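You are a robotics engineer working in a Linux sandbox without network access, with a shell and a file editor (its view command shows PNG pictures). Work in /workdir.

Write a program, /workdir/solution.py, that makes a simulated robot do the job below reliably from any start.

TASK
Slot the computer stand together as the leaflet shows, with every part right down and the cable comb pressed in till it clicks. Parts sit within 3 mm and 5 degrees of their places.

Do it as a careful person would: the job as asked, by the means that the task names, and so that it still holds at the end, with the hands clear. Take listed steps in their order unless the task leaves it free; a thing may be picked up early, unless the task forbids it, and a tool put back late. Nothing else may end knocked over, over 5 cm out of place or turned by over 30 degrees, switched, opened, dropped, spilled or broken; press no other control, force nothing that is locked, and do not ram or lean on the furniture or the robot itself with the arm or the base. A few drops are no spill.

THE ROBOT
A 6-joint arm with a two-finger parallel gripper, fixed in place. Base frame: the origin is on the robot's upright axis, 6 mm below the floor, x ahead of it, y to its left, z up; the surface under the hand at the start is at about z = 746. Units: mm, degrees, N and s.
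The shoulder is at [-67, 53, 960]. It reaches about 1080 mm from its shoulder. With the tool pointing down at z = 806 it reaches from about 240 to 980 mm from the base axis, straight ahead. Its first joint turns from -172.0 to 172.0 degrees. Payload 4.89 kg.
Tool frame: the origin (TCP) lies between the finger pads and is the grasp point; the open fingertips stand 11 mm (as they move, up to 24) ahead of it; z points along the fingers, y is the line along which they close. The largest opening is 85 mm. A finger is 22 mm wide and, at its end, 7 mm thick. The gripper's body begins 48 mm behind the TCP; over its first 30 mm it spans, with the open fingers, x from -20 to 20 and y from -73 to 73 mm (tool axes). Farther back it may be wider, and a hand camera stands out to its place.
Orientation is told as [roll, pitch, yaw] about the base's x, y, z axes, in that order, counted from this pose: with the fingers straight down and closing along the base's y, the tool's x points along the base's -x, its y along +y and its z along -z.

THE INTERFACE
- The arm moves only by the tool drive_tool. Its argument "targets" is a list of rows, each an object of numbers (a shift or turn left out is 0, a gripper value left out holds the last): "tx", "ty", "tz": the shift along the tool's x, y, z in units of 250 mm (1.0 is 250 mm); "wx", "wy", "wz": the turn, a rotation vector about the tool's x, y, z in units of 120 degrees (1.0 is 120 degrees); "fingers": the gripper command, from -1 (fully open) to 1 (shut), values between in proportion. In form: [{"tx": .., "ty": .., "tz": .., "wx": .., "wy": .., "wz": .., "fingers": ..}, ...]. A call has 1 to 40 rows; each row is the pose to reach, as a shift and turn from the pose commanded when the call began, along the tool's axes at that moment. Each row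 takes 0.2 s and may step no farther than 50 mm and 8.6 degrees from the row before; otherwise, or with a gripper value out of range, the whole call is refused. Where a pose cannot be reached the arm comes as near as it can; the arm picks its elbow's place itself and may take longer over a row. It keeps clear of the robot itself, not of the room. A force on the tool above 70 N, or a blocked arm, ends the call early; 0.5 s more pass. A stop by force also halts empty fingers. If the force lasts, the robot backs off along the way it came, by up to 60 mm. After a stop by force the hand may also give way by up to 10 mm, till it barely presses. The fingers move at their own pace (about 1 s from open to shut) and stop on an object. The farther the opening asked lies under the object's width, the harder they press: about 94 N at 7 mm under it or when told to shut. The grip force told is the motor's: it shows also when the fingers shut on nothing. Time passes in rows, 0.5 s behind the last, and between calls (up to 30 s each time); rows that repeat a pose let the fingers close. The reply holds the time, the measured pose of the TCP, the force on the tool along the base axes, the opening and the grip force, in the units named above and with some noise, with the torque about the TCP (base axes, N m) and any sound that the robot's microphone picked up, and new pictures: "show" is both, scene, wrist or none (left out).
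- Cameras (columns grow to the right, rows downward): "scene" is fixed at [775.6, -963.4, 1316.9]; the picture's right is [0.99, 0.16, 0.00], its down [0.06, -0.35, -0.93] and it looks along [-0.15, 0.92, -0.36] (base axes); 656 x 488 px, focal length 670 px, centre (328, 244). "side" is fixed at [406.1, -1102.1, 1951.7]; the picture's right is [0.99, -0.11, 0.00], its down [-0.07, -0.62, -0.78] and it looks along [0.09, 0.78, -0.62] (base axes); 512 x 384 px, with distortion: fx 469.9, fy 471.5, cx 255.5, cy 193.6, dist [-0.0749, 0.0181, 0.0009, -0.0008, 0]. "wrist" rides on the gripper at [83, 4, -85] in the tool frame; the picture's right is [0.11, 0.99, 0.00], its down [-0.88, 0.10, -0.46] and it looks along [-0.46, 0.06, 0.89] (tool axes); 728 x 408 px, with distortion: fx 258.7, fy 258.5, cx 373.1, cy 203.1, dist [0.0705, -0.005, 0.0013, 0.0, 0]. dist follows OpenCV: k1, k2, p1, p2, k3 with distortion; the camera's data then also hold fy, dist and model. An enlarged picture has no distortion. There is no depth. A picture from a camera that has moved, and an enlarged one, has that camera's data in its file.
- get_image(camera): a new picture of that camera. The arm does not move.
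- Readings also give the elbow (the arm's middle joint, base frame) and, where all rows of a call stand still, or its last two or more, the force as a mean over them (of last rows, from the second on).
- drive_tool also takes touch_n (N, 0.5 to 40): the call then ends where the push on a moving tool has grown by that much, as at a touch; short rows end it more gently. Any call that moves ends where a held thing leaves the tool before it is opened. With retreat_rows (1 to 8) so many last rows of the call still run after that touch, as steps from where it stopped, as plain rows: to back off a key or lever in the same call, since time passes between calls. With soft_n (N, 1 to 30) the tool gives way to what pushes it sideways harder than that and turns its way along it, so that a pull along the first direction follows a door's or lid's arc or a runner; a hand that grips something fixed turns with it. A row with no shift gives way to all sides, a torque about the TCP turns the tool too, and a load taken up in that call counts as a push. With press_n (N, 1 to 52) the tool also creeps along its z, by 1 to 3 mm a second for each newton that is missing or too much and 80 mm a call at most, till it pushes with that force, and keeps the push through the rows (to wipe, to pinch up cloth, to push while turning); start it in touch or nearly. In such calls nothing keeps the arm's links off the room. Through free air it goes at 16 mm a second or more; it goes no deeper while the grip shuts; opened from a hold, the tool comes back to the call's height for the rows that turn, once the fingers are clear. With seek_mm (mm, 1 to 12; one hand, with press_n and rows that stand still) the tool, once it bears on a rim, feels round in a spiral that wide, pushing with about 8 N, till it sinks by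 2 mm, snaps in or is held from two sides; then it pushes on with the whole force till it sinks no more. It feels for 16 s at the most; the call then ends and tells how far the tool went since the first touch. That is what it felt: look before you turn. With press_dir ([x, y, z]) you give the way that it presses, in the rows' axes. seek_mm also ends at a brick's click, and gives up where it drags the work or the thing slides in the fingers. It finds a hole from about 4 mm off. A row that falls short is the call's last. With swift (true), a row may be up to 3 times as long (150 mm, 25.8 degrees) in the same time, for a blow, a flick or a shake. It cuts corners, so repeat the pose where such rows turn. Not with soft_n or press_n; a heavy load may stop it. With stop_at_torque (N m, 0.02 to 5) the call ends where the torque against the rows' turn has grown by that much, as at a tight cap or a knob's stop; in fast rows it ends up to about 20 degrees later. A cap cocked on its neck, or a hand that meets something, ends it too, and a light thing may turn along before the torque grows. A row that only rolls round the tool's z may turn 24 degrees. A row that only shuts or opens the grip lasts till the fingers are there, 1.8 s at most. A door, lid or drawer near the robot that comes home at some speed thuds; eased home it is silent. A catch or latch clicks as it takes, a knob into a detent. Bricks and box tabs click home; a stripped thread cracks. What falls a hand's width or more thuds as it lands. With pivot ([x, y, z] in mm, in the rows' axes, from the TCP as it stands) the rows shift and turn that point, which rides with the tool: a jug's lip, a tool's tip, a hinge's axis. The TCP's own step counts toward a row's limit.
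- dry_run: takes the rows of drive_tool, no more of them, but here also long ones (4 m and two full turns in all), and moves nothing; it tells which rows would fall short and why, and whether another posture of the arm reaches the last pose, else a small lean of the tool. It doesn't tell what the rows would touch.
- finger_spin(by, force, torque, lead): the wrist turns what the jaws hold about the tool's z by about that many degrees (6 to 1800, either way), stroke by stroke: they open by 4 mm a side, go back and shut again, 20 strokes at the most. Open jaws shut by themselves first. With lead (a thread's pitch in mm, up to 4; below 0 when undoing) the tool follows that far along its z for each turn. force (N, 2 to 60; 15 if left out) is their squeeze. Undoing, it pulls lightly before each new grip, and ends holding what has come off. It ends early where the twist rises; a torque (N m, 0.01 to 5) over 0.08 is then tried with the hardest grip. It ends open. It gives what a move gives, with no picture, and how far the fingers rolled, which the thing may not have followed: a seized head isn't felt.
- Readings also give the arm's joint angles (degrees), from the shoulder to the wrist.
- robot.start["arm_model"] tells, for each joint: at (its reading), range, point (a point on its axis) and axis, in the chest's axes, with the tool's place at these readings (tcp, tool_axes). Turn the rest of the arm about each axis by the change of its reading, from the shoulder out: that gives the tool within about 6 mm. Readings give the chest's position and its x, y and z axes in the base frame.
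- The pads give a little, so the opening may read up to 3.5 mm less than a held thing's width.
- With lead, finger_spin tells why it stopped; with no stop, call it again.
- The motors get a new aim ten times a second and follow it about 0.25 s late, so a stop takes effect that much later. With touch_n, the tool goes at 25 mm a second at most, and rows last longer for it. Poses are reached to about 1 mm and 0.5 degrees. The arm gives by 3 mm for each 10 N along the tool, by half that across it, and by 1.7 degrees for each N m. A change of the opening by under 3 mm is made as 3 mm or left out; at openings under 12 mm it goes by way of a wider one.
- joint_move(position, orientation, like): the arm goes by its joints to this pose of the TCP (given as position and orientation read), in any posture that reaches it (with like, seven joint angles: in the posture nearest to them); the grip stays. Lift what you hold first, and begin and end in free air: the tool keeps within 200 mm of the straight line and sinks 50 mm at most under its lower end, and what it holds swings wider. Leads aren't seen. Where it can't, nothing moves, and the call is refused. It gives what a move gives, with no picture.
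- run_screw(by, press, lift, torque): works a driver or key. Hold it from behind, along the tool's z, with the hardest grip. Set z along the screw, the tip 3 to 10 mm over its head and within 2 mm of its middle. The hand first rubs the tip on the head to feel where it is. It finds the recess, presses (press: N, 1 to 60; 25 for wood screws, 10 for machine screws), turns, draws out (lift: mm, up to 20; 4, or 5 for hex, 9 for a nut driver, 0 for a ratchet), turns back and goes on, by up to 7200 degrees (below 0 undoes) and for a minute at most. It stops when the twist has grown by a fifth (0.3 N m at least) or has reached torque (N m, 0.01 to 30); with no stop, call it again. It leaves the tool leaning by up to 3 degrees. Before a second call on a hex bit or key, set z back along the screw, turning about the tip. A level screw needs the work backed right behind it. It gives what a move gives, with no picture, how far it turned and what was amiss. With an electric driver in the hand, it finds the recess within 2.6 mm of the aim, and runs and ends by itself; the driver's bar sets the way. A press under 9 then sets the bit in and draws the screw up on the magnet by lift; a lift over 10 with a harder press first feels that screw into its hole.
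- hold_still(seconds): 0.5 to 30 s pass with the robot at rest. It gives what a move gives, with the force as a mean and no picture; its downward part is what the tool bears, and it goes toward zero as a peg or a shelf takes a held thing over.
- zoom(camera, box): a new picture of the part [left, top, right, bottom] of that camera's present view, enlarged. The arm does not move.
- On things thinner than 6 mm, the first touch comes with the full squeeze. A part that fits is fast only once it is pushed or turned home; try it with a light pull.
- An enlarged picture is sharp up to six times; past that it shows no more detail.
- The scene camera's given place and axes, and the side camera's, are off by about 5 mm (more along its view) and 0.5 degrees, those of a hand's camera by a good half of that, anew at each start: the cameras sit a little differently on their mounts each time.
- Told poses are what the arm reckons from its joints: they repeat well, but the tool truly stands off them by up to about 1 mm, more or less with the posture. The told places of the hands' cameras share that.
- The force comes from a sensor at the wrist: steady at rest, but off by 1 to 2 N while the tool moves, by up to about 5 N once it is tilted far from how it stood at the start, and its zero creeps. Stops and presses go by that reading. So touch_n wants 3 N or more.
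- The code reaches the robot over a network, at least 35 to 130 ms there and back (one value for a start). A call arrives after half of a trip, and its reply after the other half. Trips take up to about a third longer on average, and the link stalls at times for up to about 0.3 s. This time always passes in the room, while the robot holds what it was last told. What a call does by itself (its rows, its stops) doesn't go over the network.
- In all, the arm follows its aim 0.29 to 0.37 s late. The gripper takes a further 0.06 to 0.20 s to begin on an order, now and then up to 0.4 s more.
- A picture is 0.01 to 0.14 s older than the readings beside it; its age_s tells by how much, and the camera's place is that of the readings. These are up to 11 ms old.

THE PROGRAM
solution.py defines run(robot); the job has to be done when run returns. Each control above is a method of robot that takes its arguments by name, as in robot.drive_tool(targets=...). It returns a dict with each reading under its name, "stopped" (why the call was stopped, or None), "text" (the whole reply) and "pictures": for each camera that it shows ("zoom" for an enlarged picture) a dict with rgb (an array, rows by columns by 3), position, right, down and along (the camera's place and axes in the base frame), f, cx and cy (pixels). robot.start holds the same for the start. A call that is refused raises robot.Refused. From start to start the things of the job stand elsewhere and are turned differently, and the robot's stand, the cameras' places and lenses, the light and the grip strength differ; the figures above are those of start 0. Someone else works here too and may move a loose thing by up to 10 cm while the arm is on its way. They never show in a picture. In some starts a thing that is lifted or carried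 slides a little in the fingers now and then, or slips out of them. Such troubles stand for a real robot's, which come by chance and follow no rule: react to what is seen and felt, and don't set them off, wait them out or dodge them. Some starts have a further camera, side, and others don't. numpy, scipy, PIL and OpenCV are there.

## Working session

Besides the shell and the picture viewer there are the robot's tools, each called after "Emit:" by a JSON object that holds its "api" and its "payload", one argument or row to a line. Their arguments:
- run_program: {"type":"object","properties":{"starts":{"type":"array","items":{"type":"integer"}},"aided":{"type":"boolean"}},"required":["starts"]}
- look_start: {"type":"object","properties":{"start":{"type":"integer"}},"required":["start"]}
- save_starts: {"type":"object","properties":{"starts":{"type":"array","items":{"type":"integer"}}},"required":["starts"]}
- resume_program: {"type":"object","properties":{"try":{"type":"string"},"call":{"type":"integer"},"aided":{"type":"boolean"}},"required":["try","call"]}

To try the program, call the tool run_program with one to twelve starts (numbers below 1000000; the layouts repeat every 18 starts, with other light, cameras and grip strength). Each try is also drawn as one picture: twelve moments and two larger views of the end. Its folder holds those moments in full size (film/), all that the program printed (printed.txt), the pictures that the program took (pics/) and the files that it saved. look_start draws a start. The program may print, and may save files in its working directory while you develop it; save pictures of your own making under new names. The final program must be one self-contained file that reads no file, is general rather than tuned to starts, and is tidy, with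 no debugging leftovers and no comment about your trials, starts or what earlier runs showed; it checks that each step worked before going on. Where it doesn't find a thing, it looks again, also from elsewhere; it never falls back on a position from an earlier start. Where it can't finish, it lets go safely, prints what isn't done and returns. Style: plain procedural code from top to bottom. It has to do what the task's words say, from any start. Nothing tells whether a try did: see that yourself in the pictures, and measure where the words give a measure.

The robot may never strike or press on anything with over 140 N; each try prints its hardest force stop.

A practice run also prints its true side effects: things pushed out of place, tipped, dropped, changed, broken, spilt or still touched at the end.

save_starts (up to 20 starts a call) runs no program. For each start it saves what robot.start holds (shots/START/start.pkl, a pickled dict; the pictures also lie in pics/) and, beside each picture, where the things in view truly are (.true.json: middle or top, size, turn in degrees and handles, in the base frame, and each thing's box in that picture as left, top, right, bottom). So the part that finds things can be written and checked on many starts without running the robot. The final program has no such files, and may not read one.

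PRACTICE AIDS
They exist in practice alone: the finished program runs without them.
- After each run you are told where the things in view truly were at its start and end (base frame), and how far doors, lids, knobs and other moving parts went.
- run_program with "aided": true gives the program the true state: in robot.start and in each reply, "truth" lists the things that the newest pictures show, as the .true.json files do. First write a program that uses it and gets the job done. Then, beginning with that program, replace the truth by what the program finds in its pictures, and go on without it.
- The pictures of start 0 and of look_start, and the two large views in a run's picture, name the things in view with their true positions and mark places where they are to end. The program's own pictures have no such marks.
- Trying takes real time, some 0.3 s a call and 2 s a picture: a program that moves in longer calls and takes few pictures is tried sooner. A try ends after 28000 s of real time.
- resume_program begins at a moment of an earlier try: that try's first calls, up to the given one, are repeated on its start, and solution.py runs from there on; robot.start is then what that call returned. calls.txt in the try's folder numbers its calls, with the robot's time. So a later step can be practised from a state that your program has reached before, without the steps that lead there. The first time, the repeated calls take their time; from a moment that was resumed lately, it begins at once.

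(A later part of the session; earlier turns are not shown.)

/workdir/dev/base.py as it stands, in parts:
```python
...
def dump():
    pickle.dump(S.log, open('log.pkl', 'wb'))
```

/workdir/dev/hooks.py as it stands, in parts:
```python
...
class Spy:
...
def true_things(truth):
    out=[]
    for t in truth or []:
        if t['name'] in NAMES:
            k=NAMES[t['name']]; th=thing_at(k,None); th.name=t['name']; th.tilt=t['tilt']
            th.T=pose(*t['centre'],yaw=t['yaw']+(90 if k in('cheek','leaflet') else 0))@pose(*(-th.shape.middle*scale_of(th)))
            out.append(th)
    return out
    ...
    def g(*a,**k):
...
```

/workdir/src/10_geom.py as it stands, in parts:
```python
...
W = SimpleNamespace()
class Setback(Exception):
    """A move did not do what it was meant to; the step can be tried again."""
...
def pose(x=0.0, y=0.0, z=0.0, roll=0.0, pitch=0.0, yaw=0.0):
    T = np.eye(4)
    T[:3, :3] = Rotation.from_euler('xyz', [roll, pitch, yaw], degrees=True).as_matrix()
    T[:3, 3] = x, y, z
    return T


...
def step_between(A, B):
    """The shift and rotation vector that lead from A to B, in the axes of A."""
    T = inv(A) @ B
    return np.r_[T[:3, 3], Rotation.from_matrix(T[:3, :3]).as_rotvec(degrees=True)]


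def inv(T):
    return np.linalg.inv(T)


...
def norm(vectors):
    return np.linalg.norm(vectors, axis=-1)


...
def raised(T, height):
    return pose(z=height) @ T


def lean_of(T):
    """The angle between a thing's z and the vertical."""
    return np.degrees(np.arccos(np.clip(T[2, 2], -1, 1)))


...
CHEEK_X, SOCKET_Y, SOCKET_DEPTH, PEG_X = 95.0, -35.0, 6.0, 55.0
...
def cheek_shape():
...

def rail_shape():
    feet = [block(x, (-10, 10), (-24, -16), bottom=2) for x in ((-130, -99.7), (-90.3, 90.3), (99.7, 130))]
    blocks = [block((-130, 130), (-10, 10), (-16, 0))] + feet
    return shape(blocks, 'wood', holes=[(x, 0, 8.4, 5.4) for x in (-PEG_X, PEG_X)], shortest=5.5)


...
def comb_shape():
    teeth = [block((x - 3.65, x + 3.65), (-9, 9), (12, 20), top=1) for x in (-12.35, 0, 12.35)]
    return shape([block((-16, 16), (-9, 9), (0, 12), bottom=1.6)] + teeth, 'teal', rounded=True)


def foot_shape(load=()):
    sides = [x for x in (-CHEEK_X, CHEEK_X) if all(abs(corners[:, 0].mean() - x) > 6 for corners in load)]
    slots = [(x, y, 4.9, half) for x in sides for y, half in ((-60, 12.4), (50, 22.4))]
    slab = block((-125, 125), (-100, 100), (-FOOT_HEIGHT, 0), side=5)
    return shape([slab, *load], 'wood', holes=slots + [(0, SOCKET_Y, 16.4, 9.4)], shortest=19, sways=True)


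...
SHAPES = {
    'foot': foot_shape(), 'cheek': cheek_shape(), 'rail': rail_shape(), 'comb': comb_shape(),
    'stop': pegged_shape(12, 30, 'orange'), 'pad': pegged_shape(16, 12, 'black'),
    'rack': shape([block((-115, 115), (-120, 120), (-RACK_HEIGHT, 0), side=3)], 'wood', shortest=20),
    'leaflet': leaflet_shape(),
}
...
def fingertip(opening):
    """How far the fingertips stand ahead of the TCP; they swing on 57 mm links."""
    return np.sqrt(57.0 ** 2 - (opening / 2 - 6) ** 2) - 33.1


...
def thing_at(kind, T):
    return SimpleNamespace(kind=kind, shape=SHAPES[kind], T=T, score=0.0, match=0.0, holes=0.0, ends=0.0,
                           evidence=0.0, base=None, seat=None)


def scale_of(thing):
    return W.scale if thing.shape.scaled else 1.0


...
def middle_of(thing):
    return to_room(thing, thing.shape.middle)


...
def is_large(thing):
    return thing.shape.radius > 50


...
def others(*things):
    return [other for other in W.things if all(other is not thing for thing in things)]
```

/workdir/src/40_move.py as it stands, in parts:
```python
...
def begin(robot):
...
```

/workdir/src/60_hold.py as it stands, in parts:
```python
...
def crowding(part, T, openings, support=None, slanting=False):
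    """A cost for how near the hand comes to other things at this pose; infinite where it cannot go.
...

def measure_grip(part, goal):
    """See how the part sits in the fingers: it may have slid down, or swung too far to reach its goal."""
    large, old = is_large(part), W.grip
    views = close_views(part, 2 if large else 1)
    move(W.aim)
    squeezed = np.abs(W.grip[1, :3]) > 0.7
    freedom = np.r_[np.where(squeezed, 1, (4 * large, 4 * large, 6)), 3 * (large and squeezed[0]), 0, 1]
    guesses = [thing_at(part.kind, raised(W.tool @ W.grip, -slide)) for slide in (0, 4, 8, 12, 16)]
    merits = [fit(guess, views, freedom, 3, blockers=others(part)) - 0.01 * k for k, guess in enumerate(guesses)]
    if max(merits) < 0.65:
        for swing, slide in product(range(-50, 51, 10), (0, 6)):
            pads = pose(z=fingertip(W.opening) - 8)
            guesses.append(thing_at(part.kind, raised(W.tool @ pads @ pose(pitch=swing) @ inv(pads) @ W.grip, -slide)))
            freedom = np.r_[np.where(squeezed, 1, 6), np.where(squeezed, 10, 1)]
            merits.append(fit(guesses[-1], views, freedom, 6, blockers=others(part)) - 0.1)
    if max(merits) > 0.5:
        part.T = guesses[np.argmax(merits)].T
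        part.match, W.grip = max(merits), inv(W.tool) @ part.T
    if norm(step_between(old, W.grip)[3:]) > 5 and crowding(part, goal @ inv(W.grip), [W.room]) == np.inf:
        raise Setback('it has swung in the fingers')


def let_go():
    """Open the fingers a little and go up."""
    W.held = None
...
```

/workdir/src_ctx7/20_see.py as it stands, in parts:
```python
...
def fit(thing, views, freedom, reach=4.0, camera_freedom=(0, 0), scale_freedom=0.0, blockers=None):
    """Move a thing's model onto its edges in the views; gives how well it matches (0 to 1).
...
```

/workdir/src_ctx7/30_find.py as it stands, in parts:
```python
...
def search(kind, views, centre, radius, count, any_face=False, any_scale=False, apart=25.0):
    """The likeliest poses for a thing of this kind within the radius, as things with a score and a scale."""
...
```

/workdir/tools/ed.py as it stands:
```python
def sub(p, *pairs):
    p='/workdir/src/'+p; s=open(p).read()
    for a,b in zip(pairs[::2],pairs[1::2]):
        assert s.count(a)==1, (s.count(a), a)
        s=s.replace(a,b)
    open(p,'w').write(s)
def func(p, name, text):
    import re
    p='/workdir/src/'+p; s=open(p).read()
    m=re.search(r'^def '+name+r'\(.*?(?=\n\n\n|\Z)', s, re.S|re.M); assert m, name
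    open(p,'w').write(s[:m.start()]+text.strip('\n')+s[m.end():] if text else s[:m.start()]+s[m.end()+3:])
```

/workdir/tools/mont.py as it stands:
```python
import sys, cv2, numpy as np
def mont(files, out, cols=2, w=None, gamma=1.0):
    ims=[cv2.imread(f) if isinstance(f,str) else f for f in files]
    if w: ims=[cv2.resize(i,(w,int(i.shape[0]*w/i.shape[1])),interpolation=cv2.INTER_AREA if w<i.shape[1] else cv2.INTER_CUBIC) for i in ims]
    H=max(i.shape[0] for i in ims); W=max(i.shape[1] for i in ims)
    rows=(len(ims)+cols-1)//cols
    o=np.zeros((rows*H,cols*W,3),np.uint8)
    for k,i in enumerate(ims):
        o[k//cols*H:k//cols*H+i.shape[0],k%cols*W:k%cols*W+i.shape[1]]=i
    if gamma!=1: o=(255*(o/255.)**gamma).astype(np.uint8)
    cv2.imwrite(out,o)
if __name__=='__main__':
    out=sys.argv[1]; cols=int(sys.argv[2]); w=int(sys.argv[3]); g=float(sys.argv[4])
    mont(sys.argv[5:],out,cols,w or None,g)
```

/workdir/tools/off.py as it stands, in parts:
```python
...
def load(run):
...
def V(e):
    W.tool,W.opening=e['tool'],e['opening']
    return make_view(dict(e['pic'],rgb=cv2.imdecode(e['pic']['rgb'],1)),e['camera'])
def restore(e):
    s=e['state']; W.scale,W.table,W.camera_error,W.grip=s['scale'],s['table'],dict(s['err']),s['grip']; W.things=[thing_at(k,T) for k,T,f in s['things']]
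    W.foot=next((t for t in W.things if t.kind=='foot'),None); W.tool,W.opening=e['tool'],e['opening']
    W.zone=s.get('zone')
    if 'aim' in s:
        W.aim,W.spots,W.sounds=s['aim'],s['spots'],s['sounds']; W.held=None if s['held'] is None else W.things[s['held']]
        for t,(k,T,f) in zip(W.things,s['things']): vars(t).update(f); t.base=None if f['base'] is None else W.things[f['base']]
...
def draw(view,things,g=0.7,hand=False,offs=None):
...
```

```bash
cd /workdir && cat > tools/t_grip.py <<'E'
exec(open('/workdir/tools/off.py').read())
cases=pickle.load(open('/workdir/v/grip_cases.pkl','rb'))
part_no=int(sys.argv[1]); show=sys.argv[2:] ; ims=[]
move=lambda *a,**k:None; crowding=lambda *a,**k:0
res=[]
for ci,c in enumerate(cases):
    e=c['es'][0]; name=f"{c['run']}:{e['n']}"
    if show and name not in show or not show and ci%2!=part_no: continue
    begin(types.SimpleNamespace(start=c['start']))
    for k in [k for k in SHAPES if k.startswith('hand')]: del SHAPES[k]
    views=[V(x) for x in c['es']]; restore(e); part=W.held
    if part is None: continue
    close_views=lambda *a:views
    TT=true_things(e['truth']); 
    f=[t for t in TT if t.kind=='foot']; bias=middle_of(f[0])-middle_of(W.foot) if f else np.zeros(3)
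    same=[t for t in TT if t.kind==part.kind]
    if not same: continue
    tr=min(same,key=lambda t:norm(middle_of(t)-middle_of(part)))
    if tr.name=='plain rail' and 'plain rail' in SHAPES: part.shape=SHAPES['plain rail']
    err=lambda:(middle_of(tr)-bias-middle_of(part))@W.tool[:3,:3]
    e0=err(); old=W.grip; part.match=0
    measure_grip(part,part.T); e1=err(); d=step_between(old,W.grip)
    res.append((name,part.kind,e0,e1,part.match,d,tr.tilt,lean_of(part.T),W.opening))
    if show:
        print(res[-1]); ims+=[cv2.resize(draw(v,[part]),(560,315)) for v in views]
if show:
    if len(ims)%2: ims.append(0*ims[0])
    cv2.imwrite('/workdir/v/a.png',np.vstack([np.hstack(ims[k:k+2]) for k in range(0,len(ims),2)]))
else: pickle.dump(res,open(f'/workdir/v/grip_res{part_no}.pkl','wb'))
E
cat > tools/t_grip.sh <<'E'
export OMP_NUM_THREADS=1 OPENBLAS_NUM_THREADS=1
python3 tools/t_grip.py 0 & python3 tools/t_grip.py 1; wait
python3 - <<'P'
import pickle,numpy as np
np.set_printoptions(precision=1,suppress=True)
R=sorted(sum([pickle.load(open(f'/workdir/v/grip_res{k}.pkl','rb')) for k in (0,1)],[]),key=lambda r:(r[1],r[0]))
for kind in ('comb','cheek','rail','stop','pad'):
    K=[r for r in R if r[1]==kind and r[7]<20]; m=np.median([r[2] for r in K],0)
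    print(kind,len(K),'median before',m,'after',np.median([r[3] for r in K],0),'mad',np.median([abs(r[2]-m) for r in K],0),np.median([abs(r[3]-m) for r in K],0),'match',np.percentile([r[4]*100 for r in K],[5,25,50]))
    for r in K:
        if np.abs((r[2]-m)/[1,1,1.7]).max()>1.1 or np.abs((r[3]-m)/[1,1,1.7]).max()>1.1 or abs(r[6]-r[7])>1.6 or r[6]>1: print('  ',r[0].replace('_start','/'),f'w{r[8]:.0f}',r[2]-m,'->',r[3]-m,f'm{r[4]:.2f} tilt {r[6]}/{r[7]:.1f}')
P
E
time sh tools/t_grip.sh
```

```text
comb 33 median before [ 0.4  0.2 -0.2] after [ 0.4 -0.1  0. ] mad [0.4 0.4 0.5] [0.4 0.3 0.5] match [81.9 86.9 90.2]
   037/16:66 w18 [-1.1  0.8 -0.2] -> [-1.   1.2  0.6] m0.93 tilt 0/0.2
   047/115:64 w19 [ 0.1 -0.3  1.2] -> [ 0.1 -0.4  2.3] m0.90 tilt 0/0.2
   047/117:64 w18 [ 1.6  0.7 -1. ] -> [ 1.6  0.6 -0.3] m0.82 tilt 1/0.2
   051/104:86 w34 [-1.  -1.7  0.7] -> [-1.  -1.5  0.6] m0.89 tilt 0/0.2
   051/104:95 w34 [ 0.1 -0.6  2.1] -> [-0.9 -0.8  0.5] m0.87 tilt 3/0.1
   051/119:64 w32 [0.4 1.2 0.8] -> [ 0.4  0.7 -0.2] m0.82 tilt 0/0.3
   051/122:84 w34 [-0.1 -1.1  0.2] -> [ 0.6 -1.  -0.1] m0.78 tilt 0/0.1
   051/124:66 w18 [-0.7  0.8  0.3] -> [-0.7  0.2  0.5] m0.90 tilt 2/0.1
cheek 73 median before [-0.4 -0.1  0.1] after [-0.2 -0.3  0.3] mad [0.6 0.5 0.6] [0.4 0.4 0.5] match [67.3 79.1 81.8]
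   037/15:139 w10 [1.3 0.5 2.8] -> [0.9 0.2 1.1] m0.83 tilt 1/0.1
   037/16:119 w9 [ 1.2 -1.1 -1. ] -> [ 1.3 -0.3 -0.5] m0.70 tilt 0/0.1
   037/16:150 w9 [-0.7 -0.5 12.7] -> [-0.2 -0.6  0.6] m0.67 tilt 2/0.1
   037/1:138 w9 [-0.6  0.8 -0.3] -> [-0.   1.3 -0.3] m0.83 tilt 0/0.2
   037/2:98 w8 [0.8 0.5 4. ] -> [ 0.8  0.3 -0.1] m0.79 tilt 1/0.2
   037/4:135 w8 [0.1 0.5 4.4] -> [-0.1  0.   1.4] m0.84 tilt 0/0.2
   037/6:131 w9 [ 0.  -0.6 -0.2] -> [ 0.4 -1.4 -0.3] m0.81 tilt 0/0.3
   047/101:138 w9 [ 1.2 -0.  -0.4] -> [ 1.3 -0.4  0. ] m0.81 tilt 0/0.0
   047/101:99 w9 [ 1.2  0.5 -0.6] -> [ 1.3  0.2 -0.3] m0.81 tilt 0/0.1
   047/102:134 w9 [ 1.  -0.4  0.2] -> [ 1.1 -0.3 -0. ] m0.82 tilt 1/0.3
   047/104:210 w8 [ 0.1 -2.5 35.3] -> [ 0.1 -2.5 35.3] m0.00 tilt 3/0.1
   047/104:273 w10 [-76.2 -47.8  14.2] -> [-76.  -48.    9.4] m0.80 tilt 1/0.3
   047/104:321 w10 [-80.4 -43.2  14.6] -> [-78.9 -42.8   9. ] m0.76 tilt 1/0.3
   047/104:369 w10 [-67.4 -59.4  13. ] -> [-67.2 -58.8  10.3] m0.79 tilt 1/0.1
   047/104:453 w15 [ 34.5 -77.7 -29.6] -> [ 35.4 -77.1 -31. ] m0.71 tilt 2/3.4
   047/104:501 w10 [-74.9 -49.7   8.8] -> [-75.3 -49.4   9.9] m0.80 tilt 0/0.2
   047/104:549 w10 [-58.5 -69.5  10.7] -> [-57.9 -69.4  10.3] m0.82 tilt 0/0.2
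   047/104:597 w10 [-59.6 -67.8  22.2] -> [-59.3 -67.6  11.5] m0.75 tilt 2/0.2
   047/104:645 w10 [-71.  -56.6  10.6] -> [-70.7 -56.6  10.4] m0.82 tilt 0/0.1
   047/104:693 w10 [-67.9 -58.8  10.1] -> [-67.9 -58.7  10.2] m0.82 tilt 0/0.2
   047/104:741 w10 [-77.4 -45.6  16.9] -> [-77.6 -45.4  10.7] m0.77 tilt 1/0.1
   047/110:159 w8 [ 0.2 -0.7 -1.9] -> [ 0.4 -1.  -1. ] m0.81 tilt 0/0.3
   047/111:135 w9 [-0.1  1.2 -0.4] -> [ 0.2  1.  -0.1] m0.88 tilt 0/0.1
   047/112:97 w8 [ 1.2  0.6 -0.1] -> [ 1.   0.1 -0.4] m0.86 tilt 0/0.1
   047/113:135 w9 [ 0.8 -0.3 -0.5] -> [ 1.2  0.3 -0.4] m0.74 tilt 1/0.1
   047/114:142 w9 [-0.8 -0.5 -0.1] -> [-0.1 -1.2  0. ] m0.83 tilt 0/0.1
   047/116:140 w8 [-0.4  1.  -0.4] -> [ 0.5  1.3 -0.7] m0.82 tilt 0/0.2
   047/117:137 w9 [ 0.8  0.2 -2.3] -> [ 0.7  0.1 -0.1] m0.67 tilt 0/0.2
   047/117:98 w9 [ 1.8  0.8 -0.7] -> [ 1.5  0.4 -1. ] m0.70 tilt 0/0.1
   051/119:100 w9 [ 0.5 -1.3 -0.3] -> [ 0.4 -1.7 -0.4] m0.83 tilt 1/0.4
   051/120:101 w9 [-0.2  0.1  8.4] -> [-0.1  0.1  1.2] m0.80 tilt 1/0.2
   051/120:141 w9 [-0.4 -0.5  2.7] -> [-0.2 -0.9  0.6] m0.85 tilt 0/0.2
   051/121:103 w10 [1.  0.2 0.1] -> [ 1.4 -0.2  0.4] m0.82 tilt 0/0.2
   051/122:184 w10 [ 1.8  0.6 -0.6] -> [1.2 0.3 0.9] m0.86 tilt 0/0.2
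   051/125:100 w8 [-0.7  0.4 11.9] -> [ 0.3 -0.2  0.9] m0.79 tilt 0/0.1
   051/128:186 w8 [ 2.2  0.1 29.4] -> [ 1.3 -0.9 12.1] m0.60 tilt 1/0.1
rail 91 median before [-0.3  0.2  0.1] after [-0.4  0.2 -0.3] mad [0.5 0.4 0.5] [0.5 0.4 0.7] match [82.6 88.3 90. ]
   037/15:275 w22 [ 1.  -0.6  0.5] -> [ 2.2 -0.4 -1.4] m0.89 tilt 0/0.1
   037/15:340 w22 [ 0.3  0.2 -0.4] -> [ 1.4  0.2 -1.6] m0.91 tilt 0/0.2
   037/16:257 w20 [-0.6  0.3  5.1] -> [-0.1  2.   5.7] m0.80 tilt 5/0.1
   037/16:338 w20 [-0.7 -5.9  0.7] -> [-0.3 -5.   0.7] m0.86 tilt 1/0.1
   037/16:404 w20 [ 0.8 -1.7  7.7] -> [ 0.3 -0.7  0.4] m0.82 tilt 9/8.5
   037/1:178 w20 [ 0.1  0.6 -1.8] -> [ 0.2  0.7 -4.9] m0.90 tilt 0/0.1
   037/2:321 w19 [-0.6 -1.2 -1. ] -> [-1.  -1.1 -0.6] m0.92 tilt 1/0.2
   037/2:429 w19 [-1.   0.7 -0.5] -> [-1.2  1.  -0.5] m0.91 tilt 0/0.3
   037/6:291 w20 [-1.1  0.8 -1.1] -> [-0.9  0.1 -1. ] m0.92 tilt 0/0.2
   047/110:200 w19 [ 0.9  0.1 -1.8] -> [ 1.  -0.2 -2.9] m0.93 tilt 0/0.2
   047/110:240 w19 [ 1.1  0.2 -0.2] -> [ 1.2  0.1 -0.6] m0.90 tilt 0/0.1
   047/110:280 w19 [ 1.8 -0.5 -1.2] -> [ 1.5 -0.4 -1.3] m0.88 tilt 0/0.2
   047/111:174 w20 [0.4 0.5 3.1] -> [1.4 1.1 4.6] m0.87 tilt 4/0.0
   047/113:278 w21 [-1.3 -0.2 -0.1] -> [-1.1 -0.3 -0.3] m0.93 tilt 0/0.1
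   047/114:182 w20 [-0.2  0.4  2. ] -> [-0.4  0.   0.5] m0.92 tilt 1/0.3
   047/115:231 w21 [ 1.3 -0.2  0.1] -> [-1.2 -0.3 -2.1] m0.88 tilt 0/0.3
   047/115:324 w22 [ 0.6  0.8 -0.9] -> [-2.5  0.6 -1.2] m0.89 tilt 0/0.0
   047/116:220 w19 [ 1.2 -0.3 -1. ] -> [ 1.   0.4 -0.2] m0.92 tilt 0/0.3
   047/117:178 w20 [ 0.1 -0.7  1.9] -> [ 0.1 -1.1 -1.3] m0.88 tilt 0/0.1
   047/117:324 w20 [0.1 1.  0.8] -> [ 0.6  1.3 -0.2] m0.89 tilt 0/0.1
   051/104:316 w22 [0.2 0.1 0. ] -> [-0.2  0.3 -0.1] m0.86 tilt 2/0.2
   051/119:342 w20 [ 0.7 -0.5 -0.2] -> [ 1.9 -0.6 -0.8] m0.89 tilt 1/0.3
   051/121:187 w21 [-1.3  0.4  1.9] -> [-1.6  0.3 -0.8] m0.88 tilt 0/0.2
   051/121:328 w21 [-1.3 -0.6  2.1] -> [-2.2 -0.7 -1.1] m0.83 tilt 0/0.3
   051/125:231 w19 [0.4 0.5 3.1] -> [-0.6  0.1  4. ] m0.78 tilt 2/0.1
   051/126:182 w21 [-0.6 -0.9 -0. ] -> [-7.  -0.5 -1.6] m0.89 tilt 0/0.3
   051/126:283 w21 [ 6.6 -0.1  0.7] -> [11.  -0.2 -1.7] m0.91 tilt 1/0.3
   051/126:383 w21 [-10.   -0.1  -0.4] -> [-16.5   0.4  -1.7] m0.89 tilt 0/0.2
   051/126:482 w21 [-15.6   0.2  -1. ] -> [-13.3   0.9  -1.2] m0.90 tilt 0/0.2
   051/126:581 w21 [-13.   -0.9   0. ] -> [-12.1  -0.2  -1.9] m0.92 tilt 0/0.2
   051/126:703 w21 [-10.5  -0.9  -0.8] -> [-6.8 -0.3 -2.1] m0.89 tilt 0/0.1
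   051/126:802 w21 [-5.7 -0.4  0.4] -> [-3.4 -0.1 -1.2] m0.90 tilt 0/0.1
   051/126:901 w21 [-12.4   0.6  -0. ] -> [-10.5   1.1  -1.1] m0.90 tilt 0/0.1
stop 57 median before [ 0.   0.2 -0.2] after [0.  0.1 0. ] mad [0.6 0.4 0.8] [0.6 0.4 0.5] match [69.2 79.4 83.3]
   037/16:474 w20 [-0.3 -0.6  3.4] -> [-0.3  0.1  0.1] m0.86 tilt 1/0.3
   037/2:487 w19 [-1.8  0.  -0.8] -> [-1.8 -0.3 -0.3] m0.74 tilt 0/0.1
   037/2:520 w19 [ 0.6 -0.3 -2.7] -> [ 0.6 -0.4 -0.9] m0.84 tilt 0/0.1
   037/4:291 w19 [-0.9 -1.6 -0.1] -> [-0.9 -1.7 -0.1] m0.79 tilt 1/0.1
   047/101:359 w20 [ 1.3 -0.9  1.1] -> [ 1.3 -0.9  0.5] m0.89 tilt 0/0.2
   047/110:375 w19 [ 1.5  0.5 -1. ] -> [ 1.5  0.4 -1.5] m0.67 tilt 1/0.6
   047/111:330 w20 [ 1.7 -0.2 -3.7] -> [-0.7 -0.4  0.1] m0.75 tilt 0/0.1
   047/112:323 w19 [-1.5 -0.   0.1] -> [-1.5 -0.2  0.7] m0.89 tilt 0/0.1
   047/116:352 w19 [-1.6  0.5  0.9] -> [-1.6  0.4  1.3] m0.79 tilt 0/0.1
   047/117:389 w20 [-2.3  0.4  0.8] -> [-2.3  0.3  0.9] m0.83 tilt 0/0.2
   047/117:423 w20 [ 1.4 -0.1 -2.2] -> [ 1.4 -0.1 -1.2] m0.78 tilt 1/0.1
   051/104:647 w21 [-5.3  0.7 -0.5] -> [-5.3  0.2  0.2] m0.84 tilt 0/0.1
   051/119:563 w20 [-3.   0.3 -0.4] -> [-3.   0.4  0.7] m0.76 tilt 0/0.1
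   051/120:367 w20 [ 0.4  0.3 16.1] -> [0.4 0.1 1. ] m0.82 tilt 1/0.0
   051/121:540 w21 [ 2.4 -0.   1. ] -> [ 2.4 -0.   0.6] m0.85 tilt 0/0.3
   051/121:575 w21 [1.1 0.5 0.2] -> [1.1 0.4 0.3] m0.88 tilt 0/0.3
   051/123:401 w22 [-0.6  1.4 -0.3] -> [-0.6  1.   0.2] m0.84 tilt 0/0.1
   051/128:562 w19 [-1.2  1.5 -0.3] -> [-3.3  0.5  1.6] m0.70 tilt 1/3.3
   051/128:571 w19 [-3.4  0.6  2.6] -> [-3.4  0.5  2.6] m0.67 tilt 4/0.2
pad 55 median before [-0.1 -0.   0.1] after [-0.1 -0.   0.2] mad [0.6 0.3 0.4] [0.6 0.3 0.4] match [74.9 79.5 82.8]
   037/1:467 w20 [ 2.1 -0.3  2.2] -> [ 1.9 -0.2 -0.1] m0.79 tilt 2/0.3
   047/110:408 w19 [ 1.1 -0.2 -0.9] -> [ 1.1 -0.4 -1.5] m0.88 tilt 0/0.4
   047/111:452 w20 [ 1.3 -0.6 -0.5] -> [ 1.3 -0.6 -0.9] m0.79 tilt 0/0.2
   047/112:385 w19 [-1.1  0.6  1. ] -> [-1.1  0.2  1. ] m0.76 tilt 0/0.1
   047/115:514 w21 [ 1.2 -0.1  0.3] -> [ 1.2 -0.3  0.1] m0.80 tilt 1/0.6
   047/117:454 w20 [ 0.5  1.2 -0.5] -> [ 0.5  1.  -0.2] m0.88 tilt 0/0.2
   047/117:485 w20 [ 1.4  0.6 -0.4] -> [ 1.4  0.5 -0.4] m0.87 tilt 0/0.3
   051/104:721 w22 [ 4.4  0.9 -0.5] -> [ 4.4  0.7 -1.8] m0.86 tilt 0/0.3
   051/104:776 w21 [-1.2 -0.1 -0. ] -> [-1.2  0.1  0.5] m0.73 tilt 0/0.1
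   051/120:432 w32 [ 0.2 -0.3 -0.2] -> [-4.2 -1.9  5.7] m0.72 tilt 0/1.4
   051/122:650 w21 [ 1.8 -0.1 -0.4] -> [ 1.8 -0.5 -0.1] m0.84 tilt 0/0.1
   051/123:486 w22 [-0.3  1.2 -0.4] -> [-0.3  0.8 -0.1] m0.79 tilt 0/0.4
   051/123:518 w22 [0.  1.2 0.3] -> [-0.   1.   0.7] m0.81 tilt 0/0.2
   051/124:535 w20 [1.7 0.3 0.6] -> [ 1.7 -0.1  0.5] m0.88 tilt 0/0.1
   051/128:687 w19 [5.9 1.1 0.3] -> [ 5.9  0.9 -0.2] m0.87 tilt 1/0.7
   051/128:696 w19 [ 5.6  0.6 -0.6] -> [ 5.6  0.3 -0.8] m0.89 tilt 1/0.7
real	0m18.074s
user	0m34.391s
sys	0m0.451s
```

```bash
cd /workdir && python3 tools/t_grip.py 0 051_start120:432 051_start128:562 051_start128:186 051_start126:182 051_start128:687 047_start110:375 | cut -c1-220; awk '$1+0>=675 && $1+0<=740' runs/051_start128/dbg.txt | cut -c1-150 | head -30
```

```text
('047_start110:375', 'stop', array([ 1.57,  0.69, -1.22]), array([ 1.57,  0.63, -1.65]), np.float64(0.6743737496701685), array([-0.  ,  0.06, -0.43,  0.  ,  0.  , -0.05]), 1, np.float64(0.6084007717248067), 18.9)
('051_start120:432', 'pad', array([ 0.13, -0.29, -0.19]), array([-4.24, -1.88,  5.73]), np.float64(0.717464445522642), array([ 1.59,  4.34,  5.92, -1.35,  0.2 , -0.06]), 0, np.float64(1.3772780925631423), 31.6)
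('051_start126:182', 'rail', array([-0.89, -0.69,  0.12]), array([-7.28, -0.32, -1.48]), np.float64(0.8936765907323889), array([-6.39, -0.37, -1.61, -0.  ,  0.  , -0.04]), 0, np.float64(0.299999626128246), 21.3)
('051_start128:186', 'cheek', array([ 1.72,  0.04, 29.5 ]), array([ 0.87, -0.99, 12.17]), np.float64(0.5982419430085222), array([ -0.88,   1.03, -17.33,  -0.  ,  -0.  ,  -0.1 ]), 1, np.float64(0.12753464019415328), 8.4)
('051_start128:562', 'stop', array([-1.13,  1.71, -0.5 ]), array([-3.31,  0.74,  1.41]), np.float64(0.6964423422412149), array([ 2.79, -0.86,  1.93,  0.68, -3.75, -0.14]), 1, np.float64(3.324418115707312), 18.9)
('051_start128:687', 'pad', array([5.81, 1.12, 0.38]), array([ 5.81,  0.82, -0.16]), np.float64(0.8651144001245523), array([ 0.  , -0.29, -0.54,  0.  , -0.  , -0.01]), 1, np.float64(0.7071062858488515), 18.9)
676     still_there pad(141,647,756 l0 s0.00 m0.93 true+0-0+0) -> True
686       fit_foot -> True foot(590,431,753 l0 s0.00 m0.64 h0.32 e0.54 true+3-4+0)
688       measure_grip pad(510,415,893 l1 s0.00 m0.87 true-0+0+0) [-0.2  0.3 26. ]
688       refit rail(546,384,846 l0 s0.00 m0.89 h0.86 e0.90 true+4-4+0)
690     feel_down -> 8.7
691     sticks -> False
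695       fit_foot -> True foot(590,431,753 l0 s0.00 m0.63 h0.35 e0.52 true+3-4+0)
697       measure_grip pad(508,419,893 l1 s0.00 m0.84 true-1-1+1) [-0.2  0.8 26.2]
697       refit rail(547,384,845 l0 s0.00 m0.89 h0.86 e0.90 true+3-4+1)
699     feel_down -> 8.6
700     sticks -> False
702     feel_down -> 8.7
703     sticks -> False
705     feel_down -> 8.7
706     sticks -> False
708     feel_down -> 8.9
709     sticks -> False
711     feel_down -> 7.8
712     sticks -> False
714     feel_down -> 8.1
715     sticks -> False
717     feel_down -> 8.0
718     sticks -> False
720     feel_down -> 8.0
721     sticks -> False
723     feel_down -> -0.7
727     push <511,415,883.3> 42 -> True height -0.9
736     fit_foot -> True foot(592,428,753 l0 s0.00 m0.64 h0.60 e0.88 true+1-1+0)
736   offset_of pad(511,416,858 l0 s0.00 m0.84 true+0-1-0) -> [ 0.5 -0.3 -0.  -0.  -0.  -0. ]
736 install second pad -> pad(511,416,858 l0 s0.00 m0.84 true+0-1-0) 4s
```

View /workdir/v/a.png

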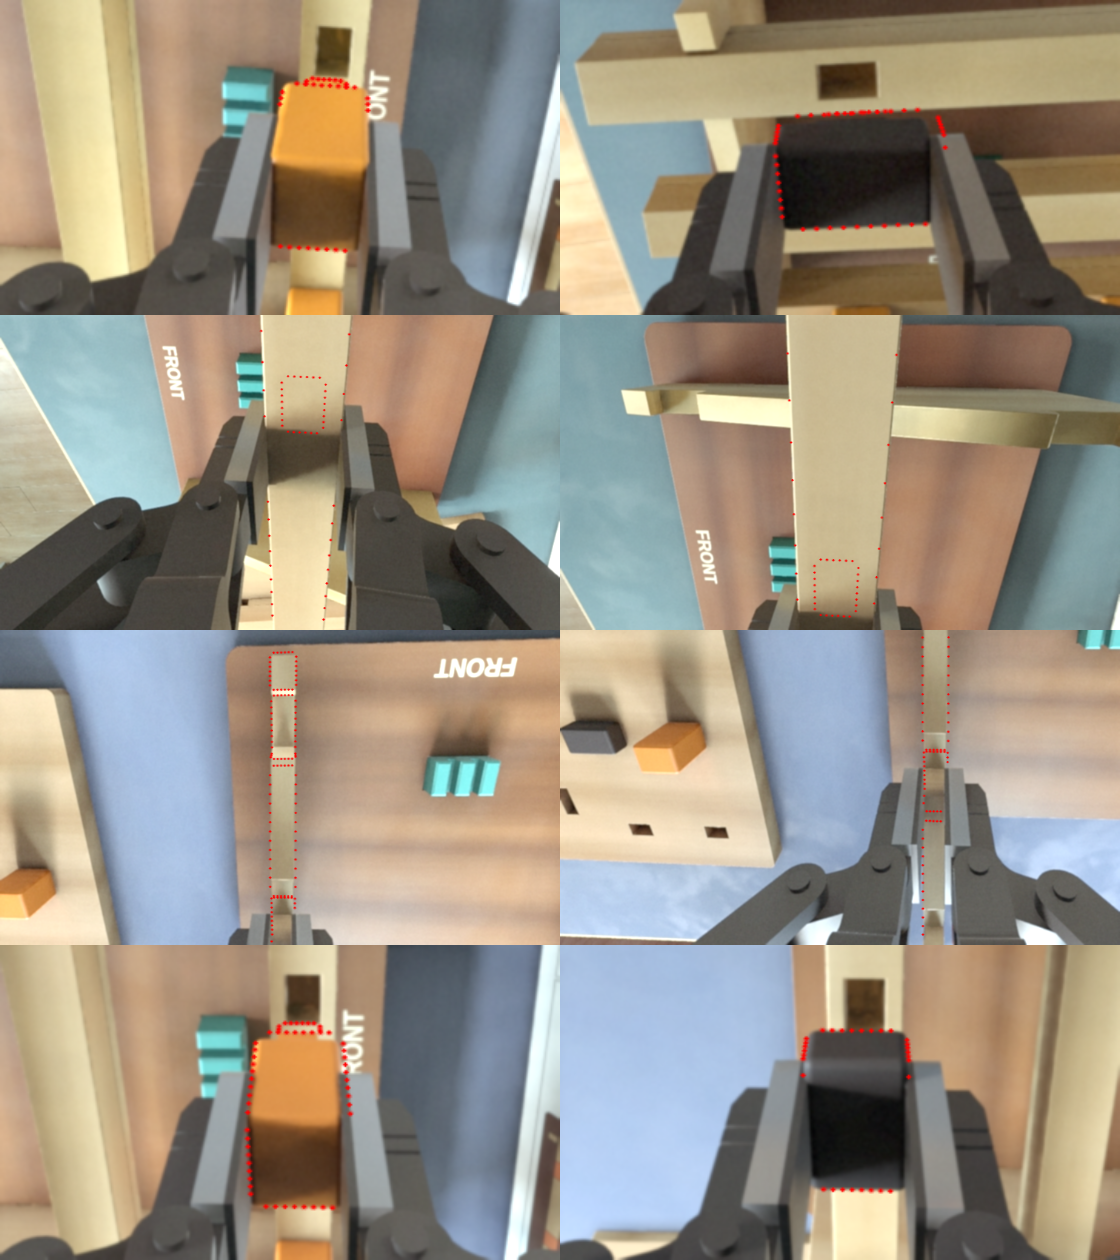

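```bash
cd /workdir && cat tools/ed.py && cat > /tmp/e1.py <<'E'
exec(open('/workdir/tools/ed.py').read())
sub('10_geom.py', '''def rail_shape():''', '''def rail_shape(pegs):''',
 "holes=[(x, 0, 8.4, 5.4) for x in (-PEG_X, PEG_X)]", "holes=[(x, 0, 8.4, 5.4) for x in pegs]",
 """    'foot': foot_shape(), 'cheek': cheek_shape(), 'rail': rail_shape(), 'comb': comb_shape(),
""", """    'foot': foot_shape(), 'cheek': cheek_shape(), 'comb': comb_shape(),
    'rail': rail_shape((-PEG_X, PEG_X)), 'plain rail': rail_shape(()),
""",
'''def scale_of(thing):''', '''def copy_at(thing, T):
    """A guess that the thing is at this pose."""
    guess = thing_at(thing.kind, T)
    guess.shape = thing.shape
    return guess


def scale_of(thing):''')
func('60_hold.py','measure_grip','''def measure_grip(part, goal):
    """See how the part sits in the fingers: it may have slid down, or swung too far to reach its goal."""
    large, old = is_large(part), W.grip
    views = close_views(part, 2 if large else 1)
    move(W.aim)
    squeezed, pads = np.abs(old[1, :3]) > 0.7, W.tool @ pose(z=fingertip(W.opening) - 8)
    guesses = [copy_at(part, raised(W.tool @ old, -slide)) for slide in range(0, 37 if part.kind == 'cheek' else 21, 4)]
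    freedom = np.r_[np.where(squeezed, 1, (4 * large, 4 * large, 6)), 3 * (large and squeezed[0]), 0, 1]
    for k, guess in enumerate(guesses):
        guess.score = fit(guess, views, freedom, 3, blockers=others(part)) - 0.01 * min(k, 4)
    best = max(guesses, key=lambda guess: guess.score)
    if globals().get('SHOW'): print([round(g.score,2) for g in guesses])
    if best.score < (0.86 if part.kind == 'rail' else 0.65):
        freedom = np.r_[np.where(squeezed, 0.3, 3), np.where(squeezed, 10, 0.3)]
        for swing, slide in product(range(-45, 46, 10), (0, 6)):
            guess = copy_at(part, raised(pads @ pose(pitch=swing) @ inv(pads) @ W.tool @ old, -slide))
            guess.score = fit(guess, views, freedom, 6, blockers=others(part)) - (0.06 if large else 0.15)
            if guess.score > best.score and norm(step_between(W.tool @ old, guess.T)[3:]) > (3 if large else 8):
                best = guess
    if best.score > 0.5:
        part.T, part.match, W.grip = best.T, best.match, inv(W.tool) @ best.T
    if norm(step_between(old, W.grip)[3:]) > 5 and crowding(part, goal @ inv(W.grip), [W.room]) == np.inf:
        raise Setback('it has swung in the fingers')
''')
E
python3 /tmp/e1.py; sed -i 's/^res=\[\]/res=[]; SHOW=bool(show)/' tools/t_grip.py; python3 tools/t_grip.py 0 051_start120:432 051_start128:562 051_start128:186 051_start126:182 037_start16:257 047_start111:174 051_start125:231 047_start104:210| cut -c1-220
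```

```text
def sub(p, *pairs):
    p='/workdir/src/'+p; s=open(p).read()
    for a,b in zip(pairs[::2],pairs[1::2]):
        assert s.count(a)==1, (s.count(a), a)
        s=s.replace(a,b)
    open(p,'w').write(s)
def func(p, name, text):
    import re
    p='/workdir/src/'+p; s=open(p).read()
    m=re.search(r'^def '+name+r'\(.*?(?=\n\n\n|\Z)', s, re.S|re.M); assert m, name
    open(p,'w').write(s[:m.start()]+text.strip('\n')+s[m.end():] if text else s[:m.start()]+s[m.end()+3:])
[np.float64(0.79), np.float64(0.78), np.float64(0.76), np.float64(0.75), np.float64(0.72), np.float64(0.7)]
('037_start16:257', 'rail', array([-0.91,  0.43,  5.29]), array([-0.97,  0.42, -5.09]), np.float64(0.8989285523247663), array([  1.23,   0.02, -10.44,  -0.05,   5.93,   0.09]), 5, np.float64(6.000436266174379), 20.4)
[np.float64(0.35), np.float64(0.47), np.float64(0.41), np.float64(0.42), np.float64(0.43), np.float64(0.52), np.float64(0.31), np.float64(0.44), np.float64(0.32), np.float64(0.42)]
('047_start104:210', 'cheek', array([-0.38, -2.62, 35.36]), array([-0.16,  0.66, 17.07]), np.float64(0.5588309734772754), array([  0.26,  -3.27, -18.28,   0.  ,   0.  ,  -0.44]), 3, np.float64(0.11141923528706543), 7.9)
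[np.float64(0.88), np.float64(0.88), np.float64(0.87), np.float64(0.86), np.float64(0.84), np.float64(0.82)]
('047_start111:174', 'rail', array([0.02, 0.67, 3.29]), array([0.99, 1.11, 3.59]), np.float64(0.8943311806731957), array([-0.96,  0.44,  0.3 , -0.  , -0.  , -0.39]), 4, np.float64(0.004107587887298814), 19.5)
[np.float64(0.63), np.float64(0.62), np.float64(0.58), np.float64(0.56), np.float64(0.55), np.float64(0.53)]
('051_start120:432', 'pad', array([ 0.13, -0.29, -0.19]), array([ 0.13, -0.19, -2.42]), np.float64(0.6266912752159705), array([-0.1 , -0.  , -2.23, -0.  , -0.  , -0.03]), 0, np.float64(0.10000000000384421), 31.6)
[np.float64(0.78), np.float64(0.77), np.float64(0.75), np.float64(0.56), np.float64(0.56), np.float64(0.59)]
('051_start125:231', 'rail', array([0.11, 0.71, 3.22]), array([-0.59,  0.46, -0.71]), np.float64(0.9142264902944567), array([ 0.04, -0.27, -3.95,  0.09, -3.35,  0.03]), 2, np.float64(3.249841935118179), 18.9)
[np.float64(0.93), np.float64(0.92), np.float64(0.91), np.float64(0.9), np.float64(0.89), np.float64(0.88)]
('051_start126:182', 'rail', array([-0.89, -0.69,  0.12]), array([-0.89, -0.34, -1.34]), np.float64(0.9267421184750677), array([-0.  , -0.35, -1.45, -0.  , -0.  , -0.03]), 0, np.float64(0.29999962612946085), 21.3)
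[np.float64(0.53), np.float64(0.5), np.float64(0.47), np.float64(0.54), np.float64(0.6), np.float64(0.67), np.float64(0.66), np.float64(0.84), np.float64(0.84), np.float64(0.78)]
('051_start128:186', 'cheek', array([ 1.72,  0.04, 29.5 ]), array([ 0.92, -0.45,  0.48]), np.float64(0.8802376076798626), array([ -0.84,   0.49, -29.02,  -0.  ,   0.  ,  -0.44]), 1, np.float64(0.1275346401827222), 8.4)
[np.float64(0.62), np.float64(0.6), np.float64(0.53), np.float64(0.33), np.float64(0.29), np.float64(0.36)]
('051_start128:562', 'stop', array([-1.13,  1.71, -0.5 ]), array([-1.13,  1.4 , -0.18]), np.float64(0.6168328087498487), array([ 0.  , -0.31,  0.32,  0.  ,  0.  , -0.07]), 1, np.float64(0.4998972065677487), 18.9)
```

```bash
cd /workdir && python3 tools/t_grip.py 0 051_start120:432 051_start128:562 >/dev/null; sh tools/t_grip.sh | grep -v "047/104\|051/126" | awk '/median/ || /^ /' | python3 -c "
import sys,re
for l in sys.stdin:
    m=re.search(r'\[(.*?)\] -> \[(.*?)\]',l)
    if not m: print(l.rstrip()); continue
    a,b=[[float(x) for x in g.split()] for g in m.groups()]
    t=re.search(r'tilt (\d+)/([\d.]+)',l)
    if max(abs(x-y) for x,y in zip(a,b))>1.8 and max(map(abs,b))>1.8 or abs(float(t[1])-float(t[2]))>2: print(l.rstrip())
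"
```

```text
comb 33 median before [ 0.4  0.2 -0.2] after [ 0.4 -0.1  0. ] mad [0.4 0.4 0.5] [0.4 0.3 0.5] match [81.9 86.9 90.2]
   051/104:95 w34 [ 0.1 -0.6  2.1] -> [-0.9 -0.8  0.5] m0.87 tilt 3/0.1
cheek 73 median before [-0.4 -0.1  0.1] after [-0.2 -0.3  0.3] mad [0.6 0.5 0.6] [0.4 0.4 0.5] match [69.1 79.4 82.1]
rail 91 median before [-0.3  0.2  0.1] after [-0.4  0.2 -0.4] mad [0.5 0.4 0.5] [0.5 0.4 0.7] match [85.5 89.  90.7]
   037/15:275 w22 [ 1.  -0.6  0.5] -> [ 2.2 -0.4 -1.4] m0.89 tilt 0/0.1
   037/16:257 w20 [-0.6  0.3  5.1] -> [-0.6  0.3 -5.2] m0.90 tilt 5/6.0
   047/111:174 w20 [0.4 0.5 3.1] -> [1.3 0.9 3.4] m0.89 tilt 4/0.0
   047/115:231 w21 [ 1.3 -0.2  0.1] -> [-1.2 -0.3 -2.1] m0.92 tilt 0/0.3
   047/115:324 w22 [ 0.6  0.8 -0.9] -> [-2.5  0.6 -1.2] m0.91 tilt 0/0.0
   051/121:328 w21 [-1.3 -0.6  2.1] -> [-2.2 -0.7 -1.1] m0.85 tilt 0/0.3
stop 56 median before [ 0.   0.2 -0.2] after [0.  0.1 0. ] mad [0.6 0.4 0.7] [0.6 0.4 0.5] match [67.3 80.4 83.5]
   051/128:571 w19 [-3.4  0.6  2.6] -> [-3.4  0.5  2.5] m0.67 tilt 4/0.2
pad 55 median before [-0.1 -0.   0.1] after [-0.1 -0.   0.1] mad [0.6 0.3 0.4] [0.6 0.3 0.4] match [74.9 79.5 82.8]
   037/1:467 w20 [ 2.1 -0.3  2.2] -> [ 1.9 -0.2 -0.1] m0.79 tilt 2/0.3
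   051/120:432 w32 [ 0.2 -0.3 -0.2] -> [ 0.2 -0.2 -2.5] m0.63 tilt 0/0.1
```

View /workdir/v/a.png

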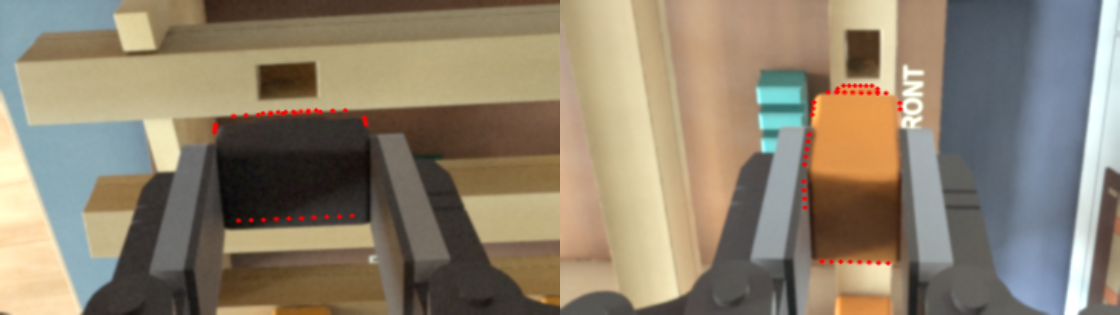

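```bash
cd /workdir && cat > /tmp/e1.py <<'E'
exec(open('/workdir/tools/ed.py').read())
func('60_hold.py','measure_grip','''def measure_grip(part, goal):
    """See how the part sits in the fingers: it may have slid down, or swung too far to reach its goal.

    The less likely a guess, the better it has to match.
    """
    large, old = is_large(part), W.grip
    views = close_views(part, 2 if large else 1)
    move(W.aim)
    squeezed, pads, guesses = np.abs(old[1, :3]) > 0.7, W.tool @ pose(z=fingertip(W.opening) - 8), []
    slides = range(0, {'cheek': 37, 'rail': 17}.get(part.kind, 23), 4 if large else 2)
    for slide, shift in product(slides, {0, 4 * large}):
        guess = copy_at(part, raised(W.tool @ old, -slide))
        freedom = np.r_[np.where(squeezed, 1, (shift, shift, 6)), 3 * (large and squeezed[0]), 0, 1]
        fit(guess, views, freedom, 3 if large else 1.4, blockers=others(part))
        guesses.append((guess.match - min(slide, 16) / 400 - shift / 200, guess))
    if max(merit for merit, _ in guesses) < (0.86 if part.kind == 'rail' else 0.65):
        for swing, slide in product(range(-45, 46, 10), (0, 6)):
            guess = copy_at(part, raised(pads @ pose(pitch=swing) @ inv(pads) @ W.tool @ old, -slide))
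            freedom = np.r_[np.where(squeezed, 0.3, 3), np.where(squeezed, 10, 0.3)]
            fit(guess, views, freedom, 6, blockers=others(part))
            if norm(step_between(W.tool @ old, guess.T)[3:]) > (3 if large else 8):
                guesses.append((guess.match - (0.06 if large else 0.15), guess))
    merit, best = max(guesses, key=lambda entry: entry[0])
    if merit > 0.5:
        part.T, part.match, W.grip = best.T, best.match, inv(W.tool) @ best.T
    if norm(step_between(old, W.grip)[3:]) > 5 and crowding(part, goal @ inv(W.grip), [W.room]) == np.inf:
        raise Setback('it has swung in the fingers')
''')
E
python3 /tmp/e1.py; cat > tools/t_grip2.sh <<'E'
sh tools/t_grip.sh | grep -v "047/104\|051/126" | awk '/median/ || /^ /' | python3 -c "
import sys,re
for l in sys.stdin:
    m=re.search(r'\[(.*?)\] -> \[(.*?)\]',l)
    if not m: print(l.rstrip()); continue
    a,b=[[float(x) for x in g.split()] for g in m.groups()]
    t=re.search(r'tilt (\d+)/([\d.]+)',l)
    if max(abs(x-y) for x,y in zip(a,b))>1.5 and max(map(abs,b))>1.5 or abs(float(t[1])-float(t[2]))>2 or abs(b[2])>2: print(l.rstrip())
"
E
sh tools/t_grip2.sh
```

```text
comb 33 median before [ 0.4  0.2 -0.2] after [0.4 0.  0. ] mad [0.4 0.4 0.5] [0.4 0.3 0.5] match [82.2 86.7 90.2]
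   047/115:64 w19 [ 0.1 -0.3  1.2] -> [ 0.1 -0.4  2.3] m0.90 tilt 0/0.2
   051/104:95 w34 [ 0.1 -0.6  2.1] -> [-0.9 -0.7  0.5] m0.86 tilt 3/0.1
cheek 73 median before [-0.4 -0.1  0.1] after [-0.4 -0.3  0.4] mad [0.6 0.5 0.6] [0.5 0.4 0.5] match [68.6 79.4 81.9]
   037/16:178 w9 [-0.   0.1  0.6] -> [-0.8  0.7  1. ] m0.85 tilt 0/2.9
rail 91 median before [-0.3  0.2  0.1] after [-0.4  0.2 -0.4] mad [0.5 0.4 0.5] [0.5 0.4 0.7] match [85.  88.9 90.4]
   037/15:275 w22 [ 1.  -0.6  0.5] -> [ 2.2 -0.4 -1.4] m0.89 tilt 0/0.1
   037/16:257 w20 [-0.6  0.3  5.1] -> [-0.6  0.3 -5.2] m0.90 tilt 5/6.0
   047/110:200 w19 [ 0.9  0.1 -1.8] -> [ 0.9 -0.2 -3. ] m0.93 tilt 0/0.2
   047/111:174 w20 [0.4 0.5 3.1] -> [1.3 0.9 3.4] m0.89 tilt 4/0.0
   047/115:231 w21 [ 1.3 -0.2  0.1] -> [-1.2 -0.3 -2.1] m0.92 tilt 0/0.3
   047/115:324 w22 [ 0.6  0.8 -0.9] -> [-2.5  0.6 -1.2] m0.91 tilt 0/0.0
stop 56 median before [ 0.   0.2 -0.2] after [0.  0.1 0.1] mad [0.6 0.4 0.7] [0.6 0.3 0.5] match [67.4 80.3 83.8]
   051/128:571 w19 [-3.4  0.6  2.6] -> [-3.4  0.5  2.5] m0.67 tilt 4/0.2
pad 55 median before [-0.1 -0.   0.1] after [-0.1 -0.   0.1] mad [0.6 0.3 0.4] [0.6 0.3 0.4] match [76.1 79.4 82.9]
   037/1:467 w20 [ 2.1 -0.3  2.2] -> [ 1.9 -0.3 -0.1] m0.79 tilt 2/0.3
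   051/120:432 w32 [ 0.2 -0.3 -0.2] -> [ 0.2 -0.2 -2.5] m0.63 tilt 0/0.1
```

```bash
cd /workdir && python3 tools/t_grip.py 0 037_start16:178 047_start115:324 047_start111:174 | cut -c1-200
```

```text
('037_start16:178', 'cheek', array([-0.45, -0.04,  0.72]), array([-1.2 ,  0.64,  1.03]), np.float64(0.8450844947344264), array([-3.31, -0.35,  0.39,  0.39,  3.05,  0.05]), 0, np.float64(2.873834056848
('047_start111:174', 'rail', array([0.02, 0.67, 3.29]), array([0.99, 1.11, 3.59]), np.float64(0.8943311806737986), array([-0.96,  0.44,  0.3 , -0.  , -0.  , -0.39]), 4, np.float64(0.004107588064758054
('047_start115:324', 'rail', array([ 0.23,  0.96, -0.71]), array([-2.82,  0.81, -1.04]), np.float64(0.9101850619892875), array([ 3.05, -0.16, -0.33,  0.  , -0.  ,  0.01]), 0, np.float64(0.000227685600
```

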